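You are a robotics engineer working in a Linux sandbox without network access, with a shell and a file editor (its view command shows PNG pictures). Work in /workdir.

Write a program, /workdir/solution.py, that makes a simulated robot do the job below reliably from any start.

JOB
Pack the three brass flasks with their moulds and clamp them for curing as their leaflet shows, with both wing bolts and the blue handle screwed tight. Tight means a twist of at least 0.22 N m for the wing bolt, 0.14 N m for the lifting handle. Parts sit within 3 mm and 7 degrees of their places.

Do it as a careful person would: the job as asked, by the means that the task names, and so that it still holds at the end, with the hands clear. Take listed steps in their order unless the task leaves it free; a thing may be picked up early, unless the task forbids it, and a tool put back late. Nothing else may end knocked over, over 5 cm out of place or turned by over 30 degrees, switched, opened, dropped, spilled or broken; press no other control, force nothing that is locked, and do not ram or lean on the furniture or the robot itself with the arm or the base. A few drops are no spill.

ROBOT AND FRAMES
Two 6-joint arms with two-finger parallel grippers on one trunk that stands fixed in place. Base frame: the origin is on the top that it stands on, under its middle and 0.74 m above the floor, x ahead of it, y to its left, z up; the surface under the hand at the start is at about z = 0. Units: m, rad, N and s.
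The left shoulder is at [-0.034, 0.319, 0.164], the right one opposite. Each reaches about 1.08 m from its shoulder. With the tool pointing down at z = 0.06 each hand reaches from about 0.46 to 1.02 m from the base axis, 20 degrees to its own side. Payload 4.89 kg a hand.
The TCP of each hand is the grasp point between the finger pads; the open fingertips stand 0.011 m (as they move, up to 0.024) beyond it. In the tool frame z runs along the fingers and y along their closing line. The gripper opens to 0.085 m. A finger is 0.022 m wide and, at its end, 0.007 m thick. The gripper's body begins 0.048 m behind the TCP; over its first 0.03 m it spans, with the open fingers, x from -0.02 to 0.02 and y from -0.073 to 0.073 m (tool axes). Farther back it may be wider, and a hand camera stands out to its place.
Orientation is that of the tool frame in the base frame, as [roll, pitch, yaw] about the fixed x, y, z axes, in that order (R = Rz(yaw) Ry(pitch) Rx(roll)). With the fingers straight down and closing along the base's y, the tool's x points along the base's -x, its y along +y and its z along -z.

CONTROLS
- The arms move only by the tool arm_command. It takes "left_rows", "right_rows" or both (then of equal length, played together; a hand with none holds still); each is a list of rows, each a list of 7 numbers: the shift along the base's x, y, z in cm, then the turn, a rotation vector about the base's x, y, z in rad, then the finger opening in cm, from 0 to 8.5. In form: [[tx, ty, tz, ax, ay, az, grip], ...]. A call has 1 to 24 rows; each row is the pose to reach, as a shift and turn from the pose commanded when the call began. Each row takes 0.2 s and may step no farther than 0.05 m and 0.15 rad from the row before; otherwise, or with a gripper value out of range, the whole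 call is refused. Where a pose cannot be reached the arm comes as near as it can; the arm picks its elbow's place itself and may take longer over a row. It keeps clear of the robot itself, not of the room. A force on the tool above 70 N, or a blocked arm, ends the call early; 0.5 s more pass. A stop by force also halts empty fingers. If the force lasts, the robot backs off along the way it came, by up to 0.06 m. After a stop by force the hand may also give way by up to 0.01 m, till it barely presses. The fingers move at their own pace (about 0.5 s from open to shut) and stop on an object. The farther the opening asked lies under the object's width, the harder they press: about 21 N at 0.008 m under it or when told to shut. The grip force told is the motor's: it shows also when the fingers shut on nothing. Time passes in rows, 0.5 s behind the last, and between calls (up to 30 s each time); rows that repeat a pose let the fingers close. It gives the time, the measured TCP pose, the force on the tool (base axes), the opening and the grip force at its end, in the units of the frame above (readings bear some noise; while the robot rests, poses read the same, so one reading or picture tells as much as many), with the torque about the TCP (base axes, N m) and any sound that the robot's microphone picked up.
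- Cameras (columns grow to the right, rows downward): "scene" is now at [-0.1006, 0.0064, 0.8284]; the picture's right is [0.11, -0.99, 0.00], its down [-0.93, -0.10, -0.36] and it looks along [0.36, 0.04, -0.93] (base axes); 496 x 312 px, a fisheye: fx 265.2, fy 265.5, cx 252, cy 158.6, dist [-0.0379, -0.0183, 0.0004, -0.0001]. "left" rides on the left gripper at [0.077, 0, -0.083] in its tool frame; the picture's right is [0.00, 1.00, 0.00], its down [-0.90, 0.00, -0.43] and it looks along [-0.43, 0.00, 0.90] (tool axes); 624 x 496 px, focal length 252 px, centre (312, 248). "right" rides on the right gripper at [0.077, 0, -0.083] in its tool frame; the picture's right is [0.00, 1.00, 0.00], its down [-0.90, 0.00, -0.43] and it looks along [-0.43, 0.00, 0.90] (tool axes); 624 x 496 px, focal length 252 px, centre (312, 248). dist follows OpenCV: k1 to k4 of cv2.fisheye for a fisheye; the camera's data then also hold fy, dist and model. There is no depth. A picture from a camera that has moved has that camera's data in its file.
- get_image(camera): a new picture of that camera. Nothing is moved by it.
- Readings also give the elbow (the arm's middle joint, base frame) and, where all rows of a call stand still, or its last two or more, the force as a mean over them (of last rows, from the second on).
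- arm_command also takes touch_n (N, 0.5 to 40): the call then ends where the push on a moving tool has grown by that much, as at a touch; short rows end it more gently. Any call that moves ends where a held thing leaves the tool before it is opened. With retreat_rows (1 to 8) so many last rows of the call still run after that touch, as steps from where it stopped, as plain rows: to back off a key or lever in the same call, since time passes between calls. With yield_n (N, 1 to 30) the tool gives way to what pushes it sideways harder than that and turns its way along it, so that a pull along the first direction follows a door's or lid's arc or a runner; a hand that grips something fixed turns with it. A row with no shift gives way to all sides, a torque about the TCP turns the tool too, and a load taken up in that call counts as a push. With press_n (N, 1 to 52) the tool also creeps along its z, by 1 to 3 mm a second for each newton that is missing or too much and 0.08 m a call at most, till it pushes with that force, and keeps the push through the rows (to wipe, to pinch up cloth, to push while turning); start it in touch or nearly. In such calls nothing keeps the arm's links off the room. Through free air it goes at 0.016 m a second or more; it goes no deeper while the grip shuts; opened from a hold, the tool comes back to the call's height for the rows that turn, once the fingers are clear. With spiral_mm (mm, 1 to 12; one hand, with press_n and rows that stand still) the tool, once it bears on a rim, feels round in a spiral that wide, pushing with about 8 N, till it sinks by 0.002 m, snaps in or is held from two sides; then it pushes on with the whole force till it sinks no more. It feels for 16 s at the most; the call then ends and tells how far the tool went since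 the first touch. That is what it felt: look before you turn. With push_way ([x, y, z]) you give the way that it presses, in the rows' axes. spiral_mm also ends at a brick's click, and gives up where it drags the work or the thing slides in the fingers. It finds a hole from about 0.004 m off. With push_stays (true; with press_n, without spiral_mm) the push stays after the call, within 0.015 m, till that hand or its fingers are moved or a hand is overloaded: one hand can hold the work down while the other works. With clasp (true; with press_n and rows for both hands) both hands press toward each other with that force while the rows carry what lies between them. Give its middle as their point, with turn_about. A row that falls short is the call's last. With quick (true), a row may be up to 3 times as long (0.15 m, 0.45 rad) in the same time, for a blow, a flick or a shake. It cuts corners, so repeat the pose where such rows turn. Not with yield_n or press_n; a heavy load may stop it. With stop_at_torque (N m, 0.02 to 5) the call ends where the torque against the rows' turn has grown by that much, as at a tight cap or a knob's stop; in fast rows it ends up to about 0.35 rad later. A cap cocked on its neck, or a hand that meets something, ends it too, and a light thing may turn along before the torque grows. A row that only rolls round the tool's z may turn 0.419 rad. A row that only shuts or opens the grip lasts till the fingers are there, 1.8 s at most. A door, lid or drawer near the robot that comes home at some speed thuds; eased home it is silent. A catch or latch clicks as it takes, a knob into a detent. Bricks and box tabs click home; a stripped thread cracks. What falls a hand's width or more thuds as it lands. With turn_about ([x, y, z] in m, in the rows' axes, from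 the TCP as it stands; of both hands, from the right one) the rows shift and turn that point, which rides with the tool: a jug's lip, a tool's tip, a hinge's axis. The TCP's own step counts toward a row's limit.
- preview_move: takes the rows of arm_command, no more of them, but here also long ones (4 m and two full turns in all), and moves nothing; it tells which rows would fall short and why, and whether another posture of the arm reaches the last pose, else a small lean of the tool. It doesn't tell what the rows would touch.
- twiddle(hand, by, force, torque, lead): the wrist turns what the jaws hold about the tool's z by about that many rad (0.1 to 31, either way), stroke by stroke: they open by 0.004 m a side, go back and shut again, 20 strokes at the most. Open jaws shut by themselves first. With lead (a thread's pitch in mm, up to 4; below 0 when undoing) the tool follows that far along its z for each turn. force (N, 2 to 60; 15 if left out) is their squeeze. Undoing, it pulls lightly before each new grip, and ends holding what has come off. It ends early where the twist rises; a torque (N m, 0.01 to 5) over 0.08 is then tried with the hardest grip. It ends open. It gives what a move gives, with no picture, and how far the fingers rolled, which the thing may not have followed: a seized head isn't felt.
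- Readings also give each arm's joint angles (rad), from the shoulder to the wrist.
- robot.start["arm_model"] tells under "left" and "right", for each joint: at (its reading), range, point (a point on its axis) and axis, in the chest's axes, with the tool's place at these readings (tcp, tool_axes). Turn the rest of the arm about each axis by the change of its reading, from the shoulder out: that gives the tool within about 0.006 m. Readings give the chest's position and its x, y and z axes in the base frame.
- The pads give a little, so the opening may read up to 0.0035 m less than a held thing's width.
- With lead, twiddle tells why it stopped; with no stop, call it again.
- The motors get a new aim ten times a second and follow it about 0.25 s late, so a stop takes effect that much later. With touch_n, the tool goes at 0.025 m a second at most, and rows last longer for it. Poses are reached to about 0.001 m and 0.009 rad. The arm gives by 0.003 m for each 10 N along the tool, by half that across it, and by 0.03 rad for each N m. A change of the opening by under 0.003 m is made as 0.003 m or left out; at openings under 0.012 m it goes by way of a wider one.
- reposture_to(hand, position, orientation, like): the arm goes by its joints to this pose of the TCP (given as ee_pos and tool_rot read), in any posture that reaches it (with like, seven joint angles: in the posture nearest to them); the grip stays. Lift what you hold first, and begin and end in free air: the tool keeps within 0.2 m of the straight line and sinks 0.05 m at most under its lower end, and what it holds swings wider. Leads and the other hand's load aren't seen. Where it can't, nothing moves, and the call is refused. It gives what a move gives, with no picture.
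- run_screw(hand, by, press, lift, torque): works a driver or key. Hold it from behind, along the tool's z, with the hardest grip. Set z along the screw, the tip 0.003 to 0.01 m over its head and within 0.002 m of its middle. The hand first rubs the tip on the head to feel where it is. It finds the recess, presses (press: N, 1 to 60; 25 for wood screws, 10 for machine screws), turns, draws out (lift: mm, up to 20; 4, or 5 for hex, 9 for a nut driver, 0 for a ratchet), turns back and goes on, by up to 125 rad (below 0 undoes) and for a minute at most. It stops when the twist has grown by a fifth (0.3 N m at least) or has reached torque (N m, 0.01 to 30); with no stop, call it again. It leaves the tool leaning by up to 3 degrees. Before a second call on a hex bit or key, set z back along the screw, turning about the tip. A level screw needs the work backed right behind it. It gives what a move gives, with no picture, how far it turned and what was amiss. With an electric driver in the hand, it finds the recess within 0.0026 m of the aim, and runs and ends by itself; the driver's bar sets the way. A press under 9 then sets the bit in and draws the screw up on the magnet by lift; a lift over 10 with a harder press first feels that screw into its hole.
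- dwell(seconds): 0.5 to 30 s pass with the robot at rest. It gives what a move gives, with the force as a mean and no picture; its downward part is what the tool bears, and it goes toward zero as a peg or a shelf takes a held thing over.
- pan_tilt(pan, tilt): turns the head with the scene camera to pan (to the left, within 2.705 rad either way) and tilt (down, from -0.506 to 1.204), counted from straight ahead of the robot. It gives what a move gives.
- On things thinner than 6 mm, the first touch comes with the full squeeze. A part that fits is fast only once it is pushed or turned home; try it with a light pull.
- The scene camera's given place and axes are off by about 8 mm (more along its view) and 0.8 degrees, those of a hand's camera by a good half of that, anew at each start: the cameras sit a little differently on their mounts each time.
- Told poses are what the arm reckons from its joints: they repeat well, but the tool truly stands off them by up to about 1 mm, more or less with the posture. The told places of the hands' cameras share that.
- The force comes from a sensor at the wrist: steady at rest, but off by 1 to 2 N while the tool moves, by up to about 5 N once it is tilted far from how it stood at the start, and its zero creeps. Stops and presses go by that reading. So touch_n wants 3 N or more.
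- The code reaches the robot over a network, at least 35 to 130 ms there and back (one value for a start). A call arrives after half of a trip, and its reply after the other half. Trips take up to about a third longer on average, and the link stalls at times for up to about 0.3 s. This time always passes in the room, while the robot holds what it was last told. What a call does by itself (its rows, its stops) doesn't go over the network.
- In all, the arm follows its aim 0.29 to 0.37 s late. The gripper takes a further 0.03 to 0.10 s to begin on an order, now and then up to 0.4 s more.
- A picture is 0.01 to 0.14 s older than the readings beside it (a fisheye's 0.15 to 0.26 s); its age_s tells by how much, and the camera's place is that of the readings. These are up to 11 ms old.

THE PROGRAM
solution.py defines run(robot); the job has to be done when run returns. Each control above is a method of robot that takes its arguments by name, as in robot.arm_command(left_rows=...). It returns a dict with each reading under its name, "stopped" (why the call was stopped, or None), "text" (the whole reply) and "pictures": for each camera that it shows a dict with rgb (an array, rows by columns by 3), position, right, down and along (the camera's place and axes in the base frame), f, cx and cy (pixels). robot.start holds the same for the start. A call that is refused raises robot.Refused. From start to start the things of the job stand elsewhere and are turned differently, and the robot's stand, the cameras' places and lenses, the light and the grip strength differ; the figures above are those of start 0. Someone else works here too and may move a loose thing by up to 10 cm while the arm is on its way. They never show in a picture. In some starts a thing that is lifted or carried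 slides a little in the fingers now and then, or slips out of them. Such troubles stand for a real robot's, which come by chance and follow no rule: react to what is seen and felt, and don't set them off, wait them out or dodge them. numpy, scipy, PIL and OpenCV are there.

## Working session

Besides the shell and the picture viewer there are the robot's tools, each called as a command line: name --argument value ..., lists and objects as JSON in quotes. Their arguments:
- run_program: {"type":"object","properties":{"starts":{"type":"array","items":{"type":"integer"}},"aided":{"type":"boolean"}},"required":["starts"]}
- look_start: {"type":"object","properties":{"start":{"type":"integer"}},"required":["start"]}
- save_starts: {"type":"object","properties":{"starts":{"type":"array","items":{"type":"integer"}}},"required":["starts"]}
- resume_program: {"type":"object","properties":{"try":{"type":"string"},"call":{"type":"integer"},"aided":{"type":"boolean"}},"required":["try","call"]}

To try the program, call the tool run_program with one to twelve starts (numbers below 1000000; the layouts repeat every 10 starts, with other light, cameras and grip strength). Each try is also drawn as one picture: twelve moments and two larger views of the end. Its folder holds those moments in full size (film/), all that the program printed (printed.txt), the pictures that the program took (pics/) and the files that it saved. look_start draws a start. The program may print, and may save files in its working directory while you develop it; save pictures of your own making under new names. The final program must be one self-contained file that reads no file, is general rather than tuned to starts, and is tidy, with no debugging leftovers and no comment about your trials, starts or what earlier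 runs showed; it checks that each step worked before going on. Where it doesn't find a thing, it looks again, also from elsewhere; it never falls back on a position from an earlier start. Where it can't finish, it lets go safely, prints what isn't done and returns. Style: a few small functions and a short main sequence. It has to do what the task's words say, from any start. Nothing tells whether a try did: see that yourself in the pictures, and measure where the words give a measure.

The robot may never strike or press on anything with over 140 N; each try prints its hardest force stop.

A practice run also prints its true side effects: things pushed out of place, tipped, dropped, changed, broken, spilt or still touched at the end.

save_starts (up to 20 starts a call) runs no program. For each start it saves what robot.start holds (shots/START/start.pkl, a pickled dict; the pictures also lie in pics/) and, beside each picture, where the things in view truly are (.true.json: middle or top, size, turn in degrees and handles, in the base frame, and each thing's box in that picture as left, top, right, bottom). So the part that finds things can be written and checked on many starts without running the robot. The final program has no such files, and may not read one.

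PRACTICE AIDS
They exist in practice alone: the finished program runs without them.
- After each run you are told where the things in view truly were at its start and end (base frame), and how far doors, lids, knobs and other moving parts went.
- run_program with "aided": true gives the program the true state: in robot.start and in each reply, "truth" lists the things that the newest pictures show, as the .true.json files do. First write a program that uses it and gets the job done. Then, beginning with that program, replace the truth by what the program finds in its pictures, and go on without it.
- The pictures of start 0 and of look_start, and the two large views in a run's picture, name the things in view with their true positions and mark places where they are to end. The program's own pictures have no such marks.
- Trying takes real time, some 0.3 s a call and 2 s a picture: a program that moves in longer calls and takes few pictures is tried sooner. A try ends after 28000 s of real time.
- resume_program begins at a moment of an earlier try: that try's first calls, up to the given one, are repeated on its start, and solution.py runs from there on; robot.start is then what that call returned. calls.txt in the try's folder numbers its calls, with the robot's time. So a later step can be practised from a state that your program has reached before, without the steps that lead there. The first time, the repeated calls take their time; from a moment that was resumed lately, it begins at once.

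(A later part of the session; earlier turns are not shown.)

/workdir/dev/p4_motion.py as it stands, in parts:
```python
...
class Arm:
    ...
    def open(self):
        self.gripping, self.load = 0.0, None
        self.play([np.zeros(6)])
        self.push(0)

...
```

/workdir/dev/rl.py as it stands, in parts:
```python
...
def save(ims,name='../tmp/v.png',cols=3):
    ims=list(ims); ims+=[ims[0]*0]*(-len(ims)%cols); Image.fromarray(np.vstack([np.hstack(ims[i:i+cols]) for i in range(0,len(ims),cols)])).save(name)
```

```bash
cd /workdir/dev; cat p3_vision.py
```

```text
# ---------------------------------------------------------------- seeing

CAMERA = shift(0.0768, 0, -0.0831) @ turn("y", -0.4443) @ turn("z", np.pi / 2)

# How far a pose is trusted before a fit: shifts and turns along the thing's own axes.
UPRIGHT = np.array([0.005, 0.005, 1e-5, 1e-4, 1e-4, 0.1])
LEANING = np.array([0.004, 0.004, 2e-4, 0.02, 0.02, 0.1])
AS_GRIPPED = np.array([0.004, 5e-4, 1e-5, 0.005, 1e-4, 0.005])
SLID = np.array([5e-5, 5e-4, 0.004, 0.005, 1e-4, 0.005])
SWUNG = np.array([0.004, 5e-4, 1e-5, 0.005, 0.1, 0.005])
SLIPPED = np.array([0.004, 5e-4, 0.004, 0.005, 0.1, 0.005])
TUMBLED = np.array([0.006, 0.006, 0.006, 0.2, 0.2, 0.2])
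MOUNT = np.array([0.008, 0.008, 0.008, 0.015, 0.015, 0.015, 0.001])


def gleam(colours, width):
    """Brings out what is narrow and brighter than its surroundings, as a steel rod is."""
    disc = cv2.getStructuringElement(cv2.MORPH_ELLIPSE, (width, width))
    return cv2.morphologyEx(cv2.GaussianBlur(colours[..., 0].copy(), (0, 0), 0.8), cv2.MORPH_TOPHAT, disc)


def told_pose(picture):
    pose = shift(*picture["position"])
    pose[:3, :3] = Rotation.from_matrix(np.c_[picture["right"], picture["down"], picture["along"]]).as_matrix()
    return pose


class View:
    """A picture of a hand camera. `mount` is its arm's correction: six for the camera, one for the table's height."""

    def __init__(self, picture, mount, opening, camera=CAMERA):
        self.focus, self.centre, self.mount = picture["f"], np.array([picture["cx"], picture["cy"]]), mount
        self.told, self.camera = told_pose(picture), camera
        self.clear = np.zeros(picture["rgb"].shape[:2], "u1")
        self.clear[4:-4, 4:-4] = 1
        spheres = hand_spheres(opening)
        for point, radius in zip(apply(inv(camera @ twist(mount)), spheres[:, :3]), spheres[:, 3]):
            if point[2] > radius + 0.005:
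                pixel = np.int32(self.centre + self.focus * point[:2] / point[2])
                cv2.circle(self.clear, pixel.tolist(), int(self.focus * radius / point[2]) + 2, 0, -1)
        rgb = np.log(cv2.GaussianBlur(picture["rgb"].astype("f4"), (0, 0), 0.6) + 12)
        red, green, blue = cv2.split(rgb - np.median(rgb[::4, ::4][self.clear[::4, ::4] > 0], axis=0))
        self.colours = np.dstack([(red + green + blue) / 3, (red - blue) * 1.2, (red + blue - 2 * green) * 0.6])
        self.highlights = {RED: np.maximum(np.exp(red) - 1.1 * np.exp(green), 0), STEEL: gleam(self.colours, 13)}

    def highlight(self, colour):
        """A picture in which what has a colour is bright."""
        if colour not in self.highlights:
            self.highlights[colour] = 0.4 * self.colours @ unit(np.multiply(colour, [1e-4, 1, 1])).astype("f4")
        return self.highlights[colour]

    @property
    def pose(self):
        return shift(z=self.mount[6]) @ self.told @ twist(self.mount)

    @property
    def tool(self):
        return shift(z=self.mount[6]) @ self.told @ inv(self.camera)

    def pixels(self, points):
        local = apply(inv(self.pose), points)
        return (self.centre + self.focus * local[..., :2] / np.maximum(local[..., 2:], 1e-3)).astype("f4")

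    def shows(self, points):
        return cv2.remap(self.clear, np.atleast_2d(self.pixels(points))[None], None, cv2.INTER_NEAREST)[0] > 0

    def without(self, things):
        """The view, blind where the edges of some things show."""
        view = copy.copy(self)
        view.clear = self.clear.copy()
        for thing in things:
            for pixel in self.pixels(thing.points[visible_edges(self, thing, things)]):
                cv2.circle(view.clear, np.int32(pixel + 0.5).tolist(), 2, 0, -1)
        return view


def hidden(solids, points, eye, skin):
    """Which points have a solid, thinned by skin, between them and the eye."""
    near = solids[..., :3] @ points.T + solids[..., 3:] + skin
    far = (solids[..., :3] @ eye + solids[..., 3] + skin)[..., None]
    crossing = near / np.where(near == far, 1e-12, near - far)
    enter = np.where(near > 0, np.where(far > 0, 2, crossing), 0).max(1)
    leave = np.where(far > 0, np.where(near > 0, -1, crossing), 1).min(1)
    return (enter < leave).any(0)


def facing(edges, rays):
    """Which edges show along the rays to the eye, if nothing hides them."""
    one, other = ((rays * edges[:, k:k + 3]).sum(1) > 1e-6 for k in (6, 9))
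    return np.where(edges[:, 12] > 0, one ^ other, one | other)


def visible_edges(view, thing, scene):
    """The indices of the thing's edge points that the view should show."""
    edges, eye = thing.kind.edges, view.pose[:3, 3]
    own_eye = apply(inv(thing.pose), eye)
    points = thing.points
    index = np.flatnonzero(facing(edges, own_eye - edges[:, :3]) & view.shows(points))
    index = index[~hidden(thing.kind.solids, edges[index, :3], own_eye, 3e-4)]
    ray = unit(eye - points.mean(0))
    for other in scene:
        if other is not thing and len(index) and norm(np.cross(other.place - points.mean(0), ray)) < 0.2:
            index = index[~hidden(other.solids, points[index], eye, 2e-4)]
    return index


def match_edges(view, thing, points, tangents, reach):
    """Looks across each edge for a step in colour; gives the normals, the steps' offsets and their strengths."""
    pixels, kind = view.pixels(points), thing.kind
    along = unit(view.pixels(points + tangents * MM) - pixels)
    across = along[:, ::-1] * [1, -1]
    steps = np.arange(-reach - 1, reach + 1.01, 0.5)
    grid = pixels[:, None, None] + steps[:, None, None] * across[:, None, None] \
        + np.array([[-1.5], [0], [1.5]]) * along[:, None, None]
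    image = view.highlight(kind.colour) if kind.by_outline else view.colours
    samples = cv2.remap(image, grid.reshape(len(points), -1, 2).astype("f4"), None, cv2.INTER_CUBIC,
                        borderMode=cv2.BORDER_REPLICATE).reshape(*grid.shape[:3], -1).mean(2)
    rises, inward = samples[:, 2:] - samples[:, :-2], np.sign(((view.pixels(thing.middle) - pixels) * across).sum(1))
    slope = np.maximum(rises[..., 0] * inward[:, None], 0) if kind.by_outline else norm(rises, axis=2)
    before, here, after, steps = slope[:, :-2], slope[:, 1:-1], slope[:, 2:], steps[2:-2]
    peaks = here * ((here >= before) & (here > after))
    best = np.arange(len(points)), np.argmax(np.sqrt(peaks) * np.exp(-0.8 * (steps / reach) ** 2), axis=1)
    between = (before - after)[best] / np.minimum((before - 2 * here + after)[best], -1e-6)
    return across, steps[best[1]] + 0.25 * np.clip(between, -1, 1), peaks[best]


def matches(view, thing, index, reach):
    """Offsets (px) and strengths of the picture's edges, and how they change with the thing's pose and the mount."""
    own, camera = thing.kind.edges[index], view.pose
    points = apply(thing.pose, own[:, :3])
    across, offsets, strengths = match_edges(view, thing, points, own[:, 3:6] @ thing.pose[:3, :3].T, reach)
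    local = apply(inv(camera), points)
    in_camera = np.c_[across, -(across * local[:, :2]).sum(1) / local[:, 2]] * view.focus / local[:, 2:]
    in_base = in_camera @ camera[:3, :3].T
    in_thing = in_base @ thing.pose[:3, :3]
    return offsets, strengths, np.c_[in_thing, np.cross(own[:, :3] - thing.kind.points.mean(0), in_thing),
                                     -in_camera, -np.cross(local, in_camera), -in_base[:, 2]]


def fit(views, things, trust, scene=(), reaches=(7, 7, 5, 4, 3, 2, 2), mount=None):
    """Moves the things, and the camera's mount if given, till their edges lie on those in the views."""
    starts, count = [thing.pose for thing in things], 6 * len(things)
    stiffness = np.r_[np.tile(trust, len(things)), MOUNT * (1e-6 if mount is None else 1)] ** -2.0
    state = np.r_[np.zeros(count), np.zeros(7) if mount is None else mount]
    for turn_no, reach in enumerate(reaches):
        if turn_no % 3 == 0:
            seen = [(view, k, visible_edges(view, thing, scene)) for view in views for k, thing in enumerate(things)]
        normal, pull = np.diag(stiffness), -stiffness * state
        for view, k, index in seen:
            if len(index) >= 8:
                offsets, strengths, slopes = matches(view, things[k], index, reach)
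                weights = strengths ** 2 / (strengths ** 2 + 0.05 ** 2) / (1 + (offsets / (0.3 * reach)) ** 2)
                columns = np.r_[6 * k:6 * k + 6, count:count + 7]
                normal[np.ix_(columns, columns)] += slopes.T @ (slopes * weights[:, None])
                pull[columns] += slopes.T @ (weights * offsets)
        state += np.linalg.solve(normal, pull)
        for thing, start, step in zip(things, starts, state[:count].reshape(-1, 6)):
            middle = thing.kind.points.mean(0)
            thing.pose = start @ shift(*middle) @ twist(step) @ shift(*-middle)
        if mount is not None:
            mount[:] = state[count:]


def fit_mount(views, things, scene, mount):
    """Fits a camera's mount together with some things, over and over till it has settled."""
    for _ in range(5):
        before = mount.copy()
        fit(views, things, UPRIGHT, scene, (12, 12, 9, 9, 7, 6, 5, 4, 3, 2, 2), mount)
        if np.abs(mount - before).max() < 0.0005:
            break


def support(views, thing, scene=()):
    """The share of the thing's edges that the views bear out, 0 to 1; near views count most."""
    found = total = 0.0
    for view in views:
        index = visible_edges(view, thing, scene)
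        if len(index) >= 8:
            offsets, strengths, slopes = matches(view, thing, index, 2)
            weights = (slopes[:, :3] ** 2).sum(1)
            found += weights @ (np.minimum(strengths / 0.06, 1) * np.exp(-offsets ** 2))
            total += weights.sum()
    return found / max(total, 1e-9)


# ---------------------------------------------------------------- finding

CELL = 0.002
TABLE = np.stack(np.meshgrid(np.arange(0.0, 0.68, CELL), np.arange(-0.82, 0.32, CELL), indexing="ij"), axis=-1)


def mosaic(views, height):
    """The views seen from above at a height and blended: colours, and edges as doubled-angle vectors."""
    points = np.dstack([TABLE, np.full(TABLE.shape[:2], height)])
    total, weights = 0.0, 1e-3
    for view in views:
        pixels, rays = view.pixels(points), view.pose[:3, 3] - points
        colours = cv2.remap(view.colours, pixels, None, cv2.INTER_LINEAR)
        dx, dy = (cv2.Sobel(colours, cv2.CV_32F, *order, scale=0.125) for order in ((0, 1), (1, 0)))
        edges = np.dstack([(dx ** 2 - dy ** 2).sum(2), (2 * dx * dy).sum(2)])
        edges /= (dx ** 2 + dy ** 2).sum(2, keepdims=True) + 0.03 ** 2
        weight = cv2.remap(view.clear, pixels, None, cv2.INTER_NEAREST) * (rays[..., 2] / (rays ** 2).sum(2)) ** 6
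        total, weights = total + np.dstack([colours, edges]) * weight[..., None], weights + weight
    blend = (total / weights[..., None]).astype("f4")
    return blend[..., :3], cv2.GaussianBlur(blend[..., 3:], (0, 0), 0.9)


def correlate(image, points, values):
    """For each cell, the mean of image x values at the points around it."""
    cells = np.round(points / CELL).astype(int)
    half = np.abs(cells).max()
    kernel = np.zeros((2 * half + 1, 2 * half + 1), "f4")
    np.add.at(kernel, tuple((cells + half).T), values / len(points))
    return cv2.filter2D(image, -1, kernel, borderType=cv2.BORDER_CONSTANT)


def proposals(views, kind, rest, count):
    """The likeliest poses of a kind that lies as `rest` does, each with how well its colour agrees."""
    edges = kind.edges[facing(kind.edges, rest[2, :3]) & ~hidden(kind.solids, kind.points, 9 * rest[2, :3], 3e-4)]
    points, tangents = apply(rest, edges[:, :3]), edges[:, 3:6] @ rest[:3, :3].T
    radii = norm(points[:, :2], axis=1)
    height = points[radii.argmax(), 2]
    level = np.abs(points[:, 2] - height) < 0.008
    points, angles = points[level, :2], 2 * np.arctan2(tangents[level, 1], tangents[level, 0])
    colours, steps = mosaic(views, height)
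    spread = np.r_[0.4, [0.12 + 0.22 * norm(kind.colour[1:])] * 2]
    alike = np.exp(-0.5 * (((colours - kind.colour) / spread) ** 2).sum(2)).astype("f4")
    if kind is silhouette(BOLT):
        alike *= np.minimum(gleam(colours, 7) / 0.12, 1)
    step = np.pi if kind.is_round and rest[2, 2] > 0.9 else min(0.008 / radii.max(), 0.3)
    scores, tints, yaws = [], [], np.arange(0, np.pi, step / 2 if kind is silhouette(BOLT) else step)
    for yaw in yaws:
        turned = points @ turn("z", yaw)[:2, :2].T
        tint = correlate(alike, turned * 0.92, 1.0)
        if not kind.is_round:
            middle = correlate(alike, turned * 0.3, 1.0)
            tint *= 1 - middle if kind.hollow else np.sqrt(np.abs(middle))
        outline = correlate(steps[..., 0].copy(), turned, -np.cos(angles + 2 * yaw)) \
            + correlate(steps[..., 1].copy(), turned, -np.sin(angles + 2 * yaw))
        scores.append(outline * tint)
        tints.append(tint)
    scores = np.array(scores)
    best = scores.max(0)
    peaks = np.argwhere((best == cv2.dilate(best, np.ones((15, 15)))) & (best > 0.02))
    found = []
    for i, j in sorted(peaks, key=lambda cell: -best[tuple(cell)])[:count]:
        k = scores[:, i, j].argmax()
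        found.append((Thing(kind, shift(*TABLE[i, j]) @ turn("z", yaws[k] - np.pi) @ rest), tints[k][i, j]))
    return found


IN_RACK = {HANDLE: shift(z=0.027), BOLT: shift(z=0.004)}


def identify(views, kinds):
    """Finds things of the listed kinds; each place goes to the kind that fits it best.

    The handle is sought in each view by itself, since the bolts may hide it in some.
    """
    rated = []
    for kind in dict.fromkeys(kinds):
        for some in [[view] for view in views] if kind is HANDLE else [views]:
            for thing, tint in proposals(some, kind, IN_RACK.get(kind, np.eye(4)), 7 if kind.colour[1] > 0.7 else 4):
                fit(views, [thing], UPRIGHT, reaches=(5, 5, 4, 3, 2))
                rated.append((support(views, thing) * min(1.0, tint / 0.45), thing))
    found, wanted = [], list(kinds)
    for score, thing in sorted(rated, key=lambda pair: -pair[0]):
        is_new = all(norm((thing.place - other.place)[:2]) > 0.025 for other in found)
        if score > 0.33 and thing.kind in wanted and is_new:
            found.append(thing)
            wanted.remove(thing.kind)
    return found


def standing(kind):
    """The trust in the pose of a part that stands upright; a bolt may lean in its hole."""
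    return LEANING if kind is BOLT else UPRIGHT


def best_fit(views, kind, poses, trust, scene):
    """The thing that the views bear out best, fitted from each of the poses, and its support."""
    things = [Thing(kind, pose) for pose in poses]
    for thing in things:
        fit(views, [thing], trust, scene)
    return max(((thing, support(views, thing, scene)) for thing in things), key=lambda pair: pair[1])


def resting(kind, attitude):
    """The pose in which a part lies on the table in some attitude, with its middle over the origin."""
    return shift(*-apply(attitude, kind.middle)[:2], -apply(attitude, kind.points)[:, 2].min()) @ attitude


def doubt(views, thing):
    """How much speaks against a part's top being where the pose has it, for parts whose edges do not tell."""
    if thing.kind not in MOULDS:
        return float(thing.pose[2, 2] < {UPPER: 0, SPRING: 0, BOLT: -0.7}.get(thing.kind, -np.inf))
    teeth, colour = apply(thing.pose, np.linspace((-0.006, 0, 0.022), (0.006, 0, 0.022), 5)), thing.kind.colour
    tints = [cv2.remap(view.highlight(colour), view.pixels(teeth)[None], None, cv2.INTER_LINEAR).mean()
             for view in views
             if unit(view.pose[:3, 3] - thing.place) @ thing.pose[:3, 2] > 0.2 and view.shows(teeth).all()]
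    return np.median(tints) / (0.4 * norm(colour[1:])) - 0.55 if tints else 0.0


def variants(guess, body):
    """Poses from which to fit a part, given its silhouette's.

    A bolt's wings may be anywhere along it and turned any way, and it may lean on the rim of its post.
    """
    if guess.kind is not BOLT:
        return [guess.pose, body.pose]
    leans = [(0, 0), *circle(4.8 * DEG, count=8)]
    standing_up = [guess.pose, *(guess.nudged(twist([-0.042 * y, 0.042 * x, 0.0043, x, y, 0])) for x, y in leans)]
    lying = [body.nudged(shift(z=z * MM)) for z in range(-42, 43, 6)]
    return [shaft @ turn("z", spin * DEG) for shafts, step in ((standing_up, 15), (lying, 30))
            for shaft in shafts for spin in range(0, 180, step)]


KICKS = np.random.default_rng(0).normal(size=(60, 6))


class Search:
    """Views in which a part is sought that may lie anyhow among the known things of a scene."""

    def __init__(self, views, scene):
        self.views, self.scene, self.unexplained = views, scene, [view.without(scene) for view in views]

    def rating(self, thing):
        """The thing's support by edges that the scene does not explain, less the share of it that is under the table.

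        It counts the less, the fewer such edges would show.
        """
        shown = sum(len(visible_edges(view, thing, self.scene)) for view in self.unexplained)
        whole = sum(len(visible_edges(view, thing, ())) for view in self.views)
        weight = min(1.0, 2.5 * shown / (whole + 1))
        return support(self.unexplained, thing, self.scene) * weight - np.mean(thing.points[:, 2] < -0.001)

    def guesses(self, kind, poses, earlier):
        """Where a part may be, best first: at one of the poses, or where earlier views showed no such thing."""
        shape, levels = silhouette(kind), (0, 0.017, 0.034, poses[-1][2, 3])
        things, scores = [Thing(shape, pose) for pose in poses], {}
        for attitude, z in itertools.product((np.eye(4), turn("y", np.pi / 2), turn("x", np.pi / 2)), levels):
            things += [thing for thing, _ in proposals(self.views, shape, shift(z=z) @ resting(shape, attitude), 8)]
        for k, thing in enumerate(things):
            fit(self.views, [thing], TUMBLED, reaches=(9, 7, 5, 4, 3, 2))
            scores[thing] = self.rating(thing) - (0.1 if k < len(poses) else support(earlier, thing))
        return [Thing(kind, thing.pose) for thing in sorted(things, key=scores.get, reverse=True)]

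    def refined(self, thing, kicks, reaches):
        """Fits a thing, and again after each of some kicks to the best pose so far; gives the best and its rating."""
        half, best = np.ptp(thing.kind.body, axis=(0, 1)) / 2, -np.inf
        scale = np.r_[0.003 + 0.12 * half, 0.012 / np.hypot(half[[1, 0, 0]], half[[2, 2, 1]])]
        for kick in [np.zeros(6), *kicks * scale]:
            trial = Thing(thing.kind, thing.nudged(twist(kick)))
            fit(self.views, [trial], TUMBLED, self.scene, reaches)
            if (score := self.rating(trial)) > best:
                thing, best = trial, score
        return thing, best

    def examine(self, guess):
        """How a part lies near a guess: first its silhouette is fitted, then the part, either way up."""
        kind, sides = guess.kind, []
        body, _ = self.refined(Thing(silhouette(kind), guess.pose), KICKS, (12, 8, 5, 3, 2, 2))
        for flip in (np.eye(4), turn("x", np.pi)):
            starts = [Thing(kind, Thing(kind, pose).nudged(flip)) for pose in variants(guess, body)]
            rated = sorted((self.refined(start, KICKS[:0], (4, 3, 2)) for start in starts), key=lambda pair: -pair[1])
            sides += [self.refined(start, 0.2 * KICKS[:12], (4, 3, 2, 2)) for start, _ in rated[:3]]
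        return max(sides, key=lambda pair: pair[1] - doubt(self.views, pair[0]))[0]

    def settled(self, seen, heights):
        """A part as it was seen, or, if that fits as well, upright on the table, in the rack or at a given height."""
        kind, least = seen.kind, support(self.views, seen, self.scene) - 0.06
        for z in [IN_RACK[kind][2, 3], *heights, seen.place[2]] if kind in IN_RACK else [0, *heights]:
            upright = shift(*seen.middle[:2], z) @ turn("z", heading(seen.pose))
            start = shift(z=z - seen.place[2]) @ seen.pose if kind is BOLT else upright
            thing, score = best_fit(self.views, kind, [start], standing(kind), self.scene)
            tilt, miss = norm(seen.pose[:3, 2] - UP), abs(z - seen.place[2])
            if tilt < 2.5 * DEG and miss < 0.0018 or score > least and tilt < 11 * DEG and miss < 0.006:
                return thing
        return Thing(kind, seen.pose, has_fallen=True)


def rack_round(views, handle):
    """The grey rack shows poorly from afar, so it is sought round the blue handle that stands in its middle."""
    poses = [shift(*handle.place[:2]) @ turn("z", -yaw) for yaw in np.arange(0, np.pi, 10 * DEG)]
    return best_fit(views, RACK, poses, UPRIGHT * [0.3, 0.3, 1, 1, 1, 1], [handle])


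def steps_across(brightness, frame, gaps, along):
    """How the table's brightness changes along a frame's x, on a grid in that frame."""
    x, y = np.meshgrid(gaps, along, indexing="ij")
    cells = ((apply(frame, np.dstack([x, y, 0 * x]))[..., :2] - TABLE[0, 0]) / CELL).astype("f4")
    band = cv2.remap(brightness, cells[..., ::-1], None, cv2.INTER_LINEAR, borderMode=cv2.BORDER_REPLICATE)
    return band[2:] - band[:-2]


def boundary(brightness, middle, yaws, least):
    """The nearest long straight edge on the table beyond `least`, as a frame on it with x pointing outward."""
    gaps, along = np.arange(least, least + 0.25, CELL), np.arange(-0.14, 0.14, 0.005)
    frames = [shift(*middle) @ turn("z", yaw) for yaw in yaws]
    steps = [np.abs(np.median(steps_across(brightness, frame, gaps, along), axis=1)) for frame in frames]
    strongest = np.max(steps, axis=0)
    peaks = np.flatnonzero((strongest > 0.5 * strongest.max()) & (strongest >= np.roll(strongest, -1)))
    return frames[np.argmax(steps, axis=0)[peaks[0]]] @ shift(x=gaps[peaks[0] + 1])


def right_end(brightness, frame, length):
    """The y in its frame at which an edge of some length begins that has something bright behind it."""
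    along = np.arange(-length, length, CELL)
    steps = np.clip(steps_across(brightness, frame, (-0.006, 0, 0.006), along)[0], 0, 0.15)
    return along[np.convolve(steps, np.ones(round(length / CELL)), "valid").argmax()]
```

```bash
cd /workdir/dev; cat hooks.py rl.py build.sh resume.sh drop.py ed.py; ls ../runs/054_start88/pics | grep png | tr '\n' ' '
```

```text
# ================================================================ development hooks
import pickle as _pk, traceback as _tb, base64 as _b64
np.set_printoptions(precision=1, suppress=True, linewidth=250)
_LOG, _LOOKS, _S = open("log.txt", "w", buffering=1), [], dict(calls=0, clock=0.0, truth=[], bench=None, step=0, skip=0, packed=[])
def _log(*a): print("%4d %6.1f" % (_S["calls"], _S["clock"]), *a, file=_LOG)
def _name(a): return a.kind.name if isinstance(a, Thing) else a.name if isinstance(a, Kind) else a.side if isinstance(a, Arm) else "%.3g" % a if isinstance(a, (int, float)) else ""
def _d(a, b): d = offset(a, b); return np.r_[d[:3] * 1000, d[3:] / DEG]
def _truth(thing):
    key = {"lower half": "lower", "upper half": "upper", "pressure plate": "plate", "wing bolt": "bolt"}.get(thing.kind.name, thing.kind.name.split()[-1])
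    c = apply(thing.pose, np.array([0, 0, .013 if key == "mould" else thing.kind.points[:, 2].max() / 2]))
    T = [t for t in _S["truth"] if key in t["name"] and (key == "base" or "base" not in t["name"])]
    if not T: return ""
    t = min(T, key=lambda t: norm(np.array(t["centre"]) - c))
    if norm(np.array(t["centre"]) - c) > .03: return ""
    return "err %s yaw %.1f tilt %s" % ((c - t["centre"]) * 1000, (heading(thing.pose) / DEG - t["yaw"] + 45) % 90 - 45, t.get("tilt"))
class _Robot:
    def __init__(s, r):
        s.r, s.start, s.Refused = r, dict(r.start), r.Refused
        if not {"left", "right"} <= set(s.start.get("pictures", {})):
            s.start["pictures"] = {c: r.get_image(camera=c)["pictures"][c] for c in ("left", "right")}
    def __getattr__(s, n):
        def call(**k):
            r = getattr(s.r, n)(**k); _S["calls"] += 1; _S["clock"] = r.get("clock", _S["clock"])
            if n == "get_image" and r.get("truth"): _S["truth"] = r["truth"]["things"] if isinstance(r["truth"], dict) else r["truth"]
            if n == "arm_command":
                side = "left" if "left_rows" in k else "right"
                odd = [l[:260] for l in r["text"].splitlines() if not l.startswith(("clock", "left_", "right_", "chest", "head", "left joints", "right joints", "stopped", "truth"))]
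                if odd or r["stopped"] and "as much as was asked" not in r["stopped"]: _log("   !", side, (r["stopped"] or "")[:200] * ("as much as was asked" not in (r["stopped"] or "")), odd, r[side + "_force"])
            return r
        return call
def _wrap(name, after=None, before=None):
    f = globals()[name]
    def g(*a, **k):
        b = before(*a) if before else None
        try: r = f(*a, **k)
        except Failed as e:
            if after: _log(name, *map(_name, a), "FAILED", e)
            raise
        if after: _log(name, *[n for n in map(_name, a) if n], after(r, b, *a))
        return r
    globals()[name] = g
_look = Arm.look
def _lk(arm):
    v = _look(arm); b = _S["bench"]
    _LOOKS.append(dict(call=_S["calls"], side=arm.side, mount=arm.mount.copy(), camera=arm.camera, opening=float(arm.read("grip_width")), tool=v.tool, aim=arm.aim, things=[(t.kind.name, t.pose) for t in b.things], packed=[b.things.index(t) for t in b.packed], load=arm.load and (arm.load.kind.name, arm.load.pose), truth=_S["truth"]))
    _pk.dump(_LOOKS, open("looks.pkl", "wb")); return v
Arm.look = _lk
_wrap("calibrate", lambda r, _, b, a, *v: "%s s %.2f" % (a.mount * 1000, np.median([support(r, t, b.things) for t in b.things if t.kind in FLASK])))
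_wrap("recognise", lambda r, _, v: "%d views, missing %s" % (len(v), [k.name for k in missing(r)]))
def _tl(t): return np.arccos(np.clip(t.pose[2, 2], -1, 1)) / DEG
_lc = look_closely
def look_closely(*a):
    v = _lc(*a); _S["near"] = len(v); return v
_ins = inspected
def inspected(*a):
    r = _ins(*a); _log("examine %s %d views %.2f at %s tilt %.0f %s" % (r[0].kind.name, _S["near"], r[1], r[0].middle * 1000, _tl(r[0]), _truth(r[0]))); return r
_wrap("find_again", lambda r, _, b, t, v: "from %s to %s tilt %.0f fallen %s %s" % (t.place * 1000, r.place * 1000, _tl(r), r.has_fallen, _truth(r)))
_wrap("lay_down", lambda r, _, b, a, g, *x: "at %s tilt %.0f" % (g[:3, 3] * 1000, _tl(Thing(None, g))))
_wrap("take", lambda r, _, b, t, p: "%s cost %.1f tilt %.0f aside %.0f w %.4f g %.1f" % (p.arm.side, p.cost, np.arccos(-p.arm.aim[2, 2] * .9999) / DEG, p.grip.aside * 1000, p.arm.read("grip_width"), p.arm.read("grasp_force")))
def _mid(t, p): return p @ shift(*t.kind.points.mean(0))
_wrap("refit", lambda r, p, v, t, sc, *l: "%s+%d s %.2f moved %s %s" % (t[0].kind.name, len(t) - 1, support(v, Thing(as_one(t), np.eye(4)), [x for x in sc if x not in t]), _d(_mid(t[0], p), _mid(t[0], t[0].pose))[[0, 1, 5]], _truth(t[0])), lambda v, t, *a: t[0].pose)
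_bf = best_fit
def best_fit(*a):
    r = _bf(*a); _S["fits"] = _S.get("fits", [])[-1:] + [r]; return r
_wrap("sight_load", lambda r, p, v, l: "s %.2f/%.2f slid %s (free %s) %s" % (*[f[1] for f in _S["fits"]], _d(np.eye(4), inv(p) @ l.pose)[:5], _d(np.eye(4), inv(v.tool @ p) @ _S["fits"][1][0].pose)[[0, 2, 4]], _truth(Thing(l.kind, v.tool @ l.pose))), lambda v, l: l.pose)
_wrap("sight_spring", lambda r, p, v, l: "s %.2f/%.2f slid %s %s" % (*[f[1] for f in _S["fits"]], _d(np.eye(4), inv(p) @ l.pose)[:5], _truth(Thing(l.kind, v.tool @ l.pose))), lambda v, l: l.pose)
_wrap("has_taken_hold", lambda r, _, a, w: "%s" % r)
_wrap("set_down", lambda r, _, b, a, g: "%s miss %s F %s" % (r, a.load and _d(g, a.pose @ a.load.pose), a.read("force")))
_wrap("find_screw", lambda r, p, v, t: "s %.2f moved %s %s" % (_S["fits"][-1][1], _d(p, t.pose)[[0, 1, 5]], _truth(t)), lambda v, t: t.pose)
_wrap("insert", lambda r, _, b, k, seat: "on seat %s on base %s" % (_d(seat(), r.pose)[[0, 1, 5]], _d(b.packed[0].pose, r.pose)[[0, 1, 5]]), lambda b, k, seat: _save(b, k.name))
_roll = Arm.roll
def _rl(a, angle, *r, **k):
    _roll(a, angle, *r, **k)
    if angle > 0 and a.gripping: _S.setdefault("T", []).append("%.0f" % (a.read("ft_torque")[2] * 100)); _S["end"] = "at %s F %s w %.1f g %.0f" % (a.pose[:3, 3] * 1000, a.read("force"), a.read("grip_width") * 1000, a.read("grasp_force"))
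Arm.roll = _rl
_wrap("stroke", lambda r, i, a, *_: "idle %.0f/%.0f %s %s" % (i * 100, a.read("ft_torque")[2] * 100, " ".join(_S.pop("T")), _S["end"]), lambda a, *_: a.read("ft_torque")[2])
def _yaws(b, arm):
    arm.look(); B = [t for t in _S["truth"] if "base" in t["name"]] or [dict(centre=b.packed[0].place, yaw=heading(b.packed[0].pose) / DEG)]; B = B[0]; p = np.array(B["centre"])
    return "base %.0f,%.0f " % tuple(p[:2] * 1000) + " ".join("%d:%.0f,%.0f/%.0f" % (round(t["centre"][2] * 1000), *((t["centre"] - p)[:2] * 1000), (t["yaw"] - B["yaw"] + 90) % 180 - 90) for t in sorted(_S["truth"], key=lambda t: t["centre"][2]) if norm(t["centre"][:2] - p[:2]) < .02 and "mould" not in t["name"] and "base" not in t["name"] and "handle" not in t["name"])
_wrap("tighten", lambda r, n, b, *a: _yaws(b, b.left) if _S["truth"] and n < _S["calls"] else "", lambda b, t, q: (b.torques[t] < q and _save(b, "tighten"), _S["calls"])[1])
_wrap("square_up", lambda r, _, b, *a: _yaws(b, b.left) if _S["truth"] else "", lambda b, *a: _save(b, "square up"))
_wrap("put_back", lambda r, _, b, *a: "")
_wrap("recover", lambda r, _, b: [(t.kind.name[:5], (t.place * 1000).round().tolist(), round(np.arccos(min(t.pose[2, 2], 1)) / DEG)) for t in b.things if t not in b.packed and (t.pose[2, 2] < .999 or t.place[2] > .005)], lambda b: _save(b, "recover"))
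def _save(b, what):
    _pk.dump(dict(things=[(t.kind.name, t.pose) for t in b.things], packed=[b.things.index(t) for t in b.packed], room=b.room, arms=[(x.mount, x.bias, x.aim, x.opening) for x in b.arms], work=[(b.strokes[t], b.torques[t]) for t in b.packed], seat=b.next_seat, edge=b.left_edge, fallen=[t.has_fallen for t in b.things], unsure=[(b.things.index(t) if t in b.things else -1, t.kind.name, t.pose) for t in b.unsure]), open("state%04d.pkl" % _S["calls"], "wb"))
    _log("==", what)
_init = Bench.__init__
def _bi(b, robot): _init(b, robot); _S["bench"] = b
Bench.__init__ = _bi
def _resume(blob, calls):
    st = _pk.loads(_b64.b64decode(blob)); K = {k.name: k for k in [*KIT, BOLT, RACK]}
    def sv(b):
        b.things = [Thing(K[n], p) for n, p in st["things"]]; b.packed = [b.things[i] for i in st["packed"]]; b.room = st["room"]
        for x, (m, bias, aim, op) in zip(b.arms, st["arms"]): x.mount, x.aim, x.opening = m, aim, op; x.bias = bias if np.shape(bias) == (3,) else np.zeros(3)
        for t, (n, q) in zip(b.packed, st.get("work", [])): b.strokes[t], b.torques[t] = n, q
        if st.get("expected"): b.next_seat = st["expected"][1]; b.unsure = {Thing(K[n.name], shift(.3, 0, 0)) for n in missing(b.things)}
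        else:
            b.next_seat, b.left_edge = st["seat"], st["edge"]; b.unsure = {b.things[i] if i >= 0 else Thing(K[n], p) for i, n, p in st["unsure"]}
            for t, f in zip(b.things, st["fallen"]): t.has_fallen = f
        b.first_views = [View(p, b.left.mount, WIDE, b.left.camera) for p in [dict(p, rgb=cv2.imdecode(np.frombuffer(p["rgb"], "u1"), 1)) for p in st.get("pics", [])]]
        _S.update(calls=calls)
        if b.unsure:
            pc = pack_and_clamp
            def once(b):
                if _S.pop("fresh", 0): raise Failed("resumed")
                return pc(b)
            _S["fresh"] = 1; globals()["pack_and_clamp"] = once
    globals()["survey"] = sv; globals()["unfold"] = lambda b: None
_run = run
def run(robot):
    try: _run(_Robot(robot))
    except Exception: _log(_tb.format_exc()); raise
    finally: _log("end")
_play = Arm.play
def _pl(a, steps, **k):
    goal = moved(a.aim, steps[-1])
    try: return _play(a, steps, **k)
    except Failed as e:
        _log("   play failed:", e, "miss", _d(goal, a.pose), "F", a.read("force"), "at", a.pose[:3, 3] * 1000, "q", a.joints.round(2).tolist(), _S.pop("T", "")); raise
Arm.play = _pl
_wrap("sight_bolt", lambda r, p, b, a, v: "s %.2f change %s other %s %s" % (min(f[1] for f in _S["fits"]), _d(a.pose @ p, a.pose @ a.load.pose), b.other(a).side, _truth(Thing(BOLT, a.pose @ a.load.pose))), lambda b, a, v: a.load.pose)
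_wrap("best_slide", lambda r, *_: r and "%s from %s to %s" % (r[0].side, r[1][4][:3, 3] * 1000, r[1][5][:3, 3] * 1000))
_wrap("slide_in_reach", lambda r, _, b: "%s" % (b.packed[0].place * 1000))
def _trace(name):
    f = globals()[name]
    def g(*a):
        try: return f(*a)
        except Failed: raise
        except Exception: _log("CRASH", _tb.format_exc()); raise
    globals()[name] = g
_trace("persist")
from t11 import *
import glob
from PIL import Image
def looks(run):
    L=pickle.load(open(f'../runs/{run}/looks.pkl','rb')); F=sorted(f for f in glob.glob(f'../runs/{run}/pics/*.png') if not os.path.basename(f).startswith('000') and 'scene' not in f)
    F.sort(key=lambda f:int(os.path.basename(f).split('_')[0])); F=F[len(F)-len(L):]
    for l,f in zip(L,F): l['file']=f
    return {l['call']:l for l in L}
def picture(l):
    p=json.load(open(l['file'][:-3]+'json')); p['rgb']=np.array(Image.open(l['file']).convert('RGB')); return p
def view_of(l):
    v=View(picture(l),l['mount'].copy(),l['opening'],l.get('camera',CAMERA)); return v
def scene_of(l): return [Thing(KINDS[n],p) for n,p in l['things']]
def held_of(l): return Thing(KINDS[l['load'][0]],l['tool']@l['load'][1])
def d6(a,b): d=offset(a,b); return np.r_[d[:3]*1000,d[3:]/DEG].round(1)
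def crop(im,v,p,k,w=150,h=150):
    u=(v.pixels(np.array(p))*k).astype(int); x=np.clip(u[0]-w*k//2,0,im.shape[1]-w*k); y=np.clip(u[1]-h*k//2,0,im.shape[0]-h*k); return im[y:y+h*k,x:x+w*k]
def save(ims,name='../tmp/v.png',cols=3):
    ims=list(ims); ims+=[ims[0]*0]*(-len(ims)%cols); Image.fromarray(np.vstack([np.hstack(ims[i:i+cols]) for i in range(0,len(ims),cols)])).save(name)
cd /workdir/dev; cat p1_geometry.py p2_shapes.py p3_vision.py p4_motion.py p5_survey.py p6_job.py $* > ../solution.py; python3 -m py_compile ../solution.py && wc -l ../solution.py; rm -rf ../__pycache__
# resume.sh RUN STATE_NO CALL [extra.py]
cd /workdir/dev; python3 -c "
import base64,pickle,glob,json,cv2,numpy as np,os
from PIL import Image
st=pickle.load(open('../runs/$1/state%04d.pkl'%$2,'rb')); s='$1'.split('_')[1]
run=[r for r in sorted(glob.glob('../runs/*_'+s)) if os.path.exists(r+'/log.txt') and 'recognise' in open(r+'/log.txt').read()[:200]][-1]
F=sorted(f for f in glob.glob(run+'/pics/*left.png') if not os.path.basename(f).startswith('000'))[:6]
st['pics']=[dict(json.load(open(f[:-3]+'json')),rgb=cv2.imencode('.jpg',np.array(Image.open(f).convert('RGB')),[1,80])[1].tobytes()) for f in F]
print('_resume(%r,$3)'%base64.b64encode(pickle.dumps(st)))" > _res.py; bash build.sh hooks.py _res.py $4
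_DROPS, _RNG, _hover, _send = KINDS_TO_DROP, [], hover, Arm.send
def hover(bench, arm, goal):
    if not _RNG: _RNG.append(np.random.default_rng(int(abs(bench.left.mount[0]) * 1e7)))
    key = (arm.load.kind, sum(p.kind is arm.load.kind for p in bench.packed))
    if key in _DROPS:
        _DROPS.remove(key); _S["drop"] = (goal[:2, 3], norm((arm.aim - goal)[:2, 3]) * _RNG[0].uniform(0.0, 0.95) + .003)
    try: return _hover(bench, arm, goal)
    finally: _S.pop("drop", 0)
def _sd(arm, steps, **o):
    if "drop" in _S and arm.load:
        goal, dist = _S["drop"]
        for k, s in enumerate(steps):
            if norm(moved(arm.aim, s)[:2, 3] - goal) < dist:
                rows = [[*(t * [100, 100, 100, 1, 1, 1]).tolist(), 100 * max(arm.gripping - SQUEEZE, 0)] for t in steps[:k + 1][:22]]
                arm.reading = arm.robot.arm_command(**{arm.side + "_rows": rows + [rows[-1][:6] + [100 * (arm.gripping + .02)]] * 2})
                _log("DROPPED", arm.load.kind.name, "at", (arm.pose @ arm.load.pose)[:3, 3] * 1000); arm.aim, arm.load = arm.pose, None
                raise Failed("dropped on purpose")
    return _send(arm, steps, **o)
Arm.send = _sd
def sub(f,a,b,n=1):
    s=open(f).read(); assert s.count(a)>=1,(f,a); open(f,'w').write(s.replace(a,b) if n==0 else s.replace(a,b,n))
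def between(f,a,b,new):
    s=open(f).read(); i=s.index(a); j=s.index(b,i) if b else len(s); open(f,'w').write(s[:i]+new+s[j:])
P1,P2,P3,P4,P5,P6='p1_geometry.py p2_shapes.py p3_vision.py p4_motion.py p5_survey.py p6_job.py'.split()
000_left.png 000_right.png 000_scene.png 009_left.png 011_left.png 014_left.png 016_left.png 019_left.png 021_left.png 025_left.png 027_left.png 030_left.png 032_left.png 035_left.png 042_right.png 044_right.png 047_right.png 051_right.png 053_right.png 060_left.png 068_left.png 074_left.png 078_left.png 085_left.png 091_left.png 094_left.png 102_left.png 108_left.png 110_left.png 117_left.png 123_left.png 125_left.png 132_left.png 137_left.png 141_left.png 148_left.png 153_left.png 159_left.png 161_left.png 169_left.png 174_left.png 178_left.png 184_left.png 190_left.png 193_left.png 201_left.png 206_left.png 208_left.png 219_left.png 222_left.png 224_left.png 226_left.png 228_left.png 230_left.png 232_left.png 235_left.png 237_left.png 239_left.png 242_left.png 244_left.png 247_left.png 249_left.png 257_left.png 262_left.png 265_left.png 273_left.png 278_left.png 280_left.png 287_left.png 292_left.png 295_left.png 303_left.png 308_left.png 310_left.png 317_left.png 324_left.png 327_left.png 333_left.png 340_left.png 344_left.png 351_left.png 357_left.png 359_left.png 433_left.png 435_left.png 437_left.png 439_left.png 451_left.png 453_left.png 455_left.png 457_left.png 463_left.png 468_right.png 479_left.png 481_left.png 487_left.png 492_right.png 502_left.png 504_left.png 612_left.png 707_left.png 
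```

View /workdir/runs/054_start88/film.png

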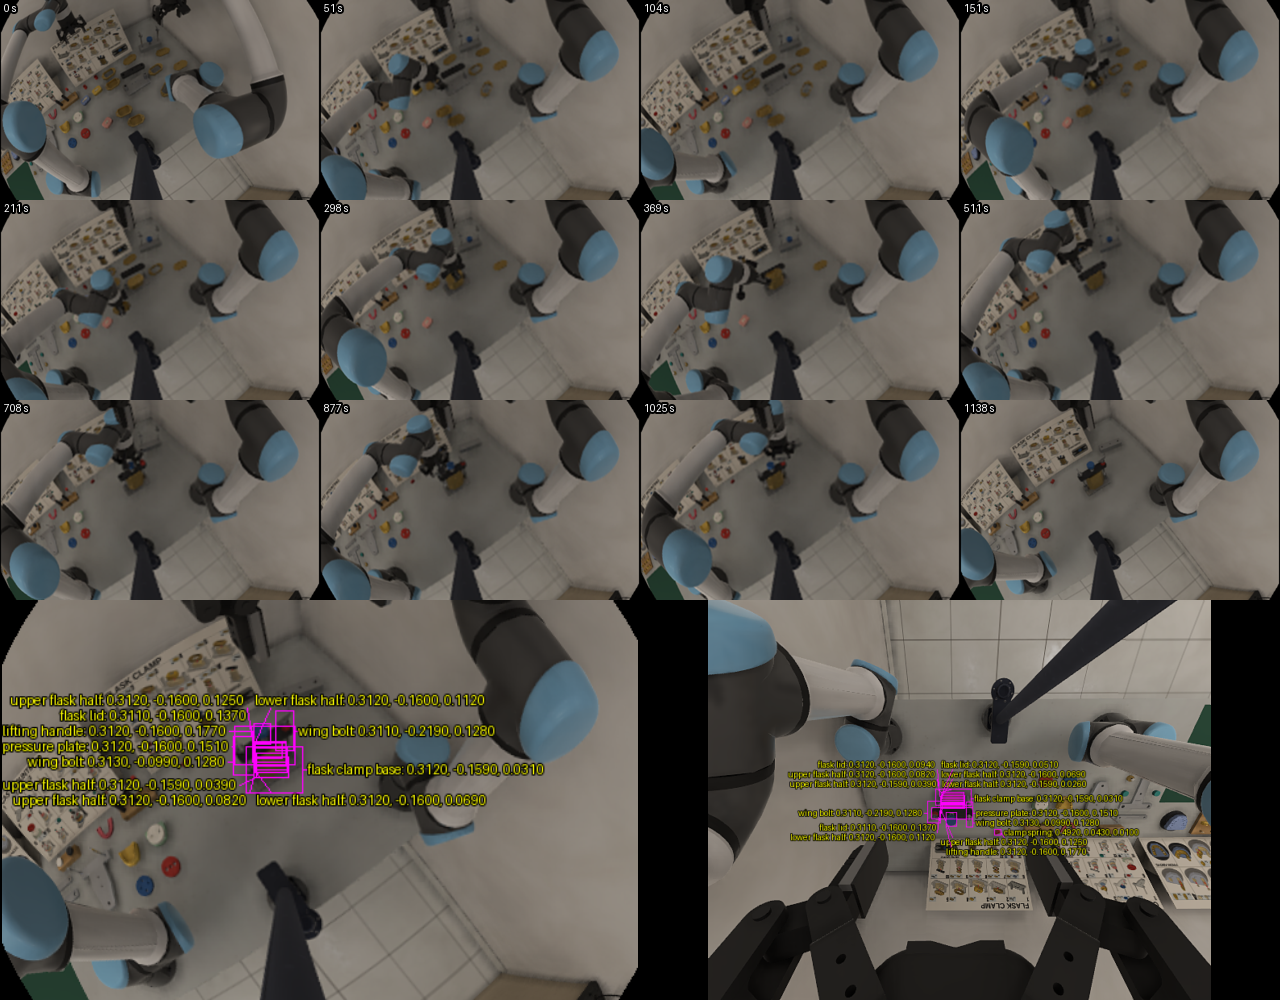

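```bash
cd /workdir; mkdir -p tmp; python3 -c "
from PIL import Image, ImageDraw
import numpy as np
F=['317','324','327','333','340','344','357','433','435']
ims=[]
for f in F:
    im=Image.open(f'runs/054_start88/pics/{f}_left.png').convert('RGB'); ImageDraw.Draw(im).text((5,5),f,fill=(255,255,0)); ims.append(np.array(im))
Image.fromarray(np.vstack([np.hstack(ims[i:i+3]) for i in (0,3,6)])).save('tmp/v.png')
"; sed -n 1,12p runs/054_start88/calls.txt | cut -c1-200
```

```text
1 3.7 s arm_command
2 7.0 s arm_command
3 8.2 s arm_command
4 11.2 s arm_command
5 12.3 s arm_command
6 13.6 s arm_command
7 13.8 s get_image
8 16.1 s arm_command
9 16.2 s get_image
10 18.3 s arm_command
11 18.4 s get_image
12 20.3 s arm_command
```

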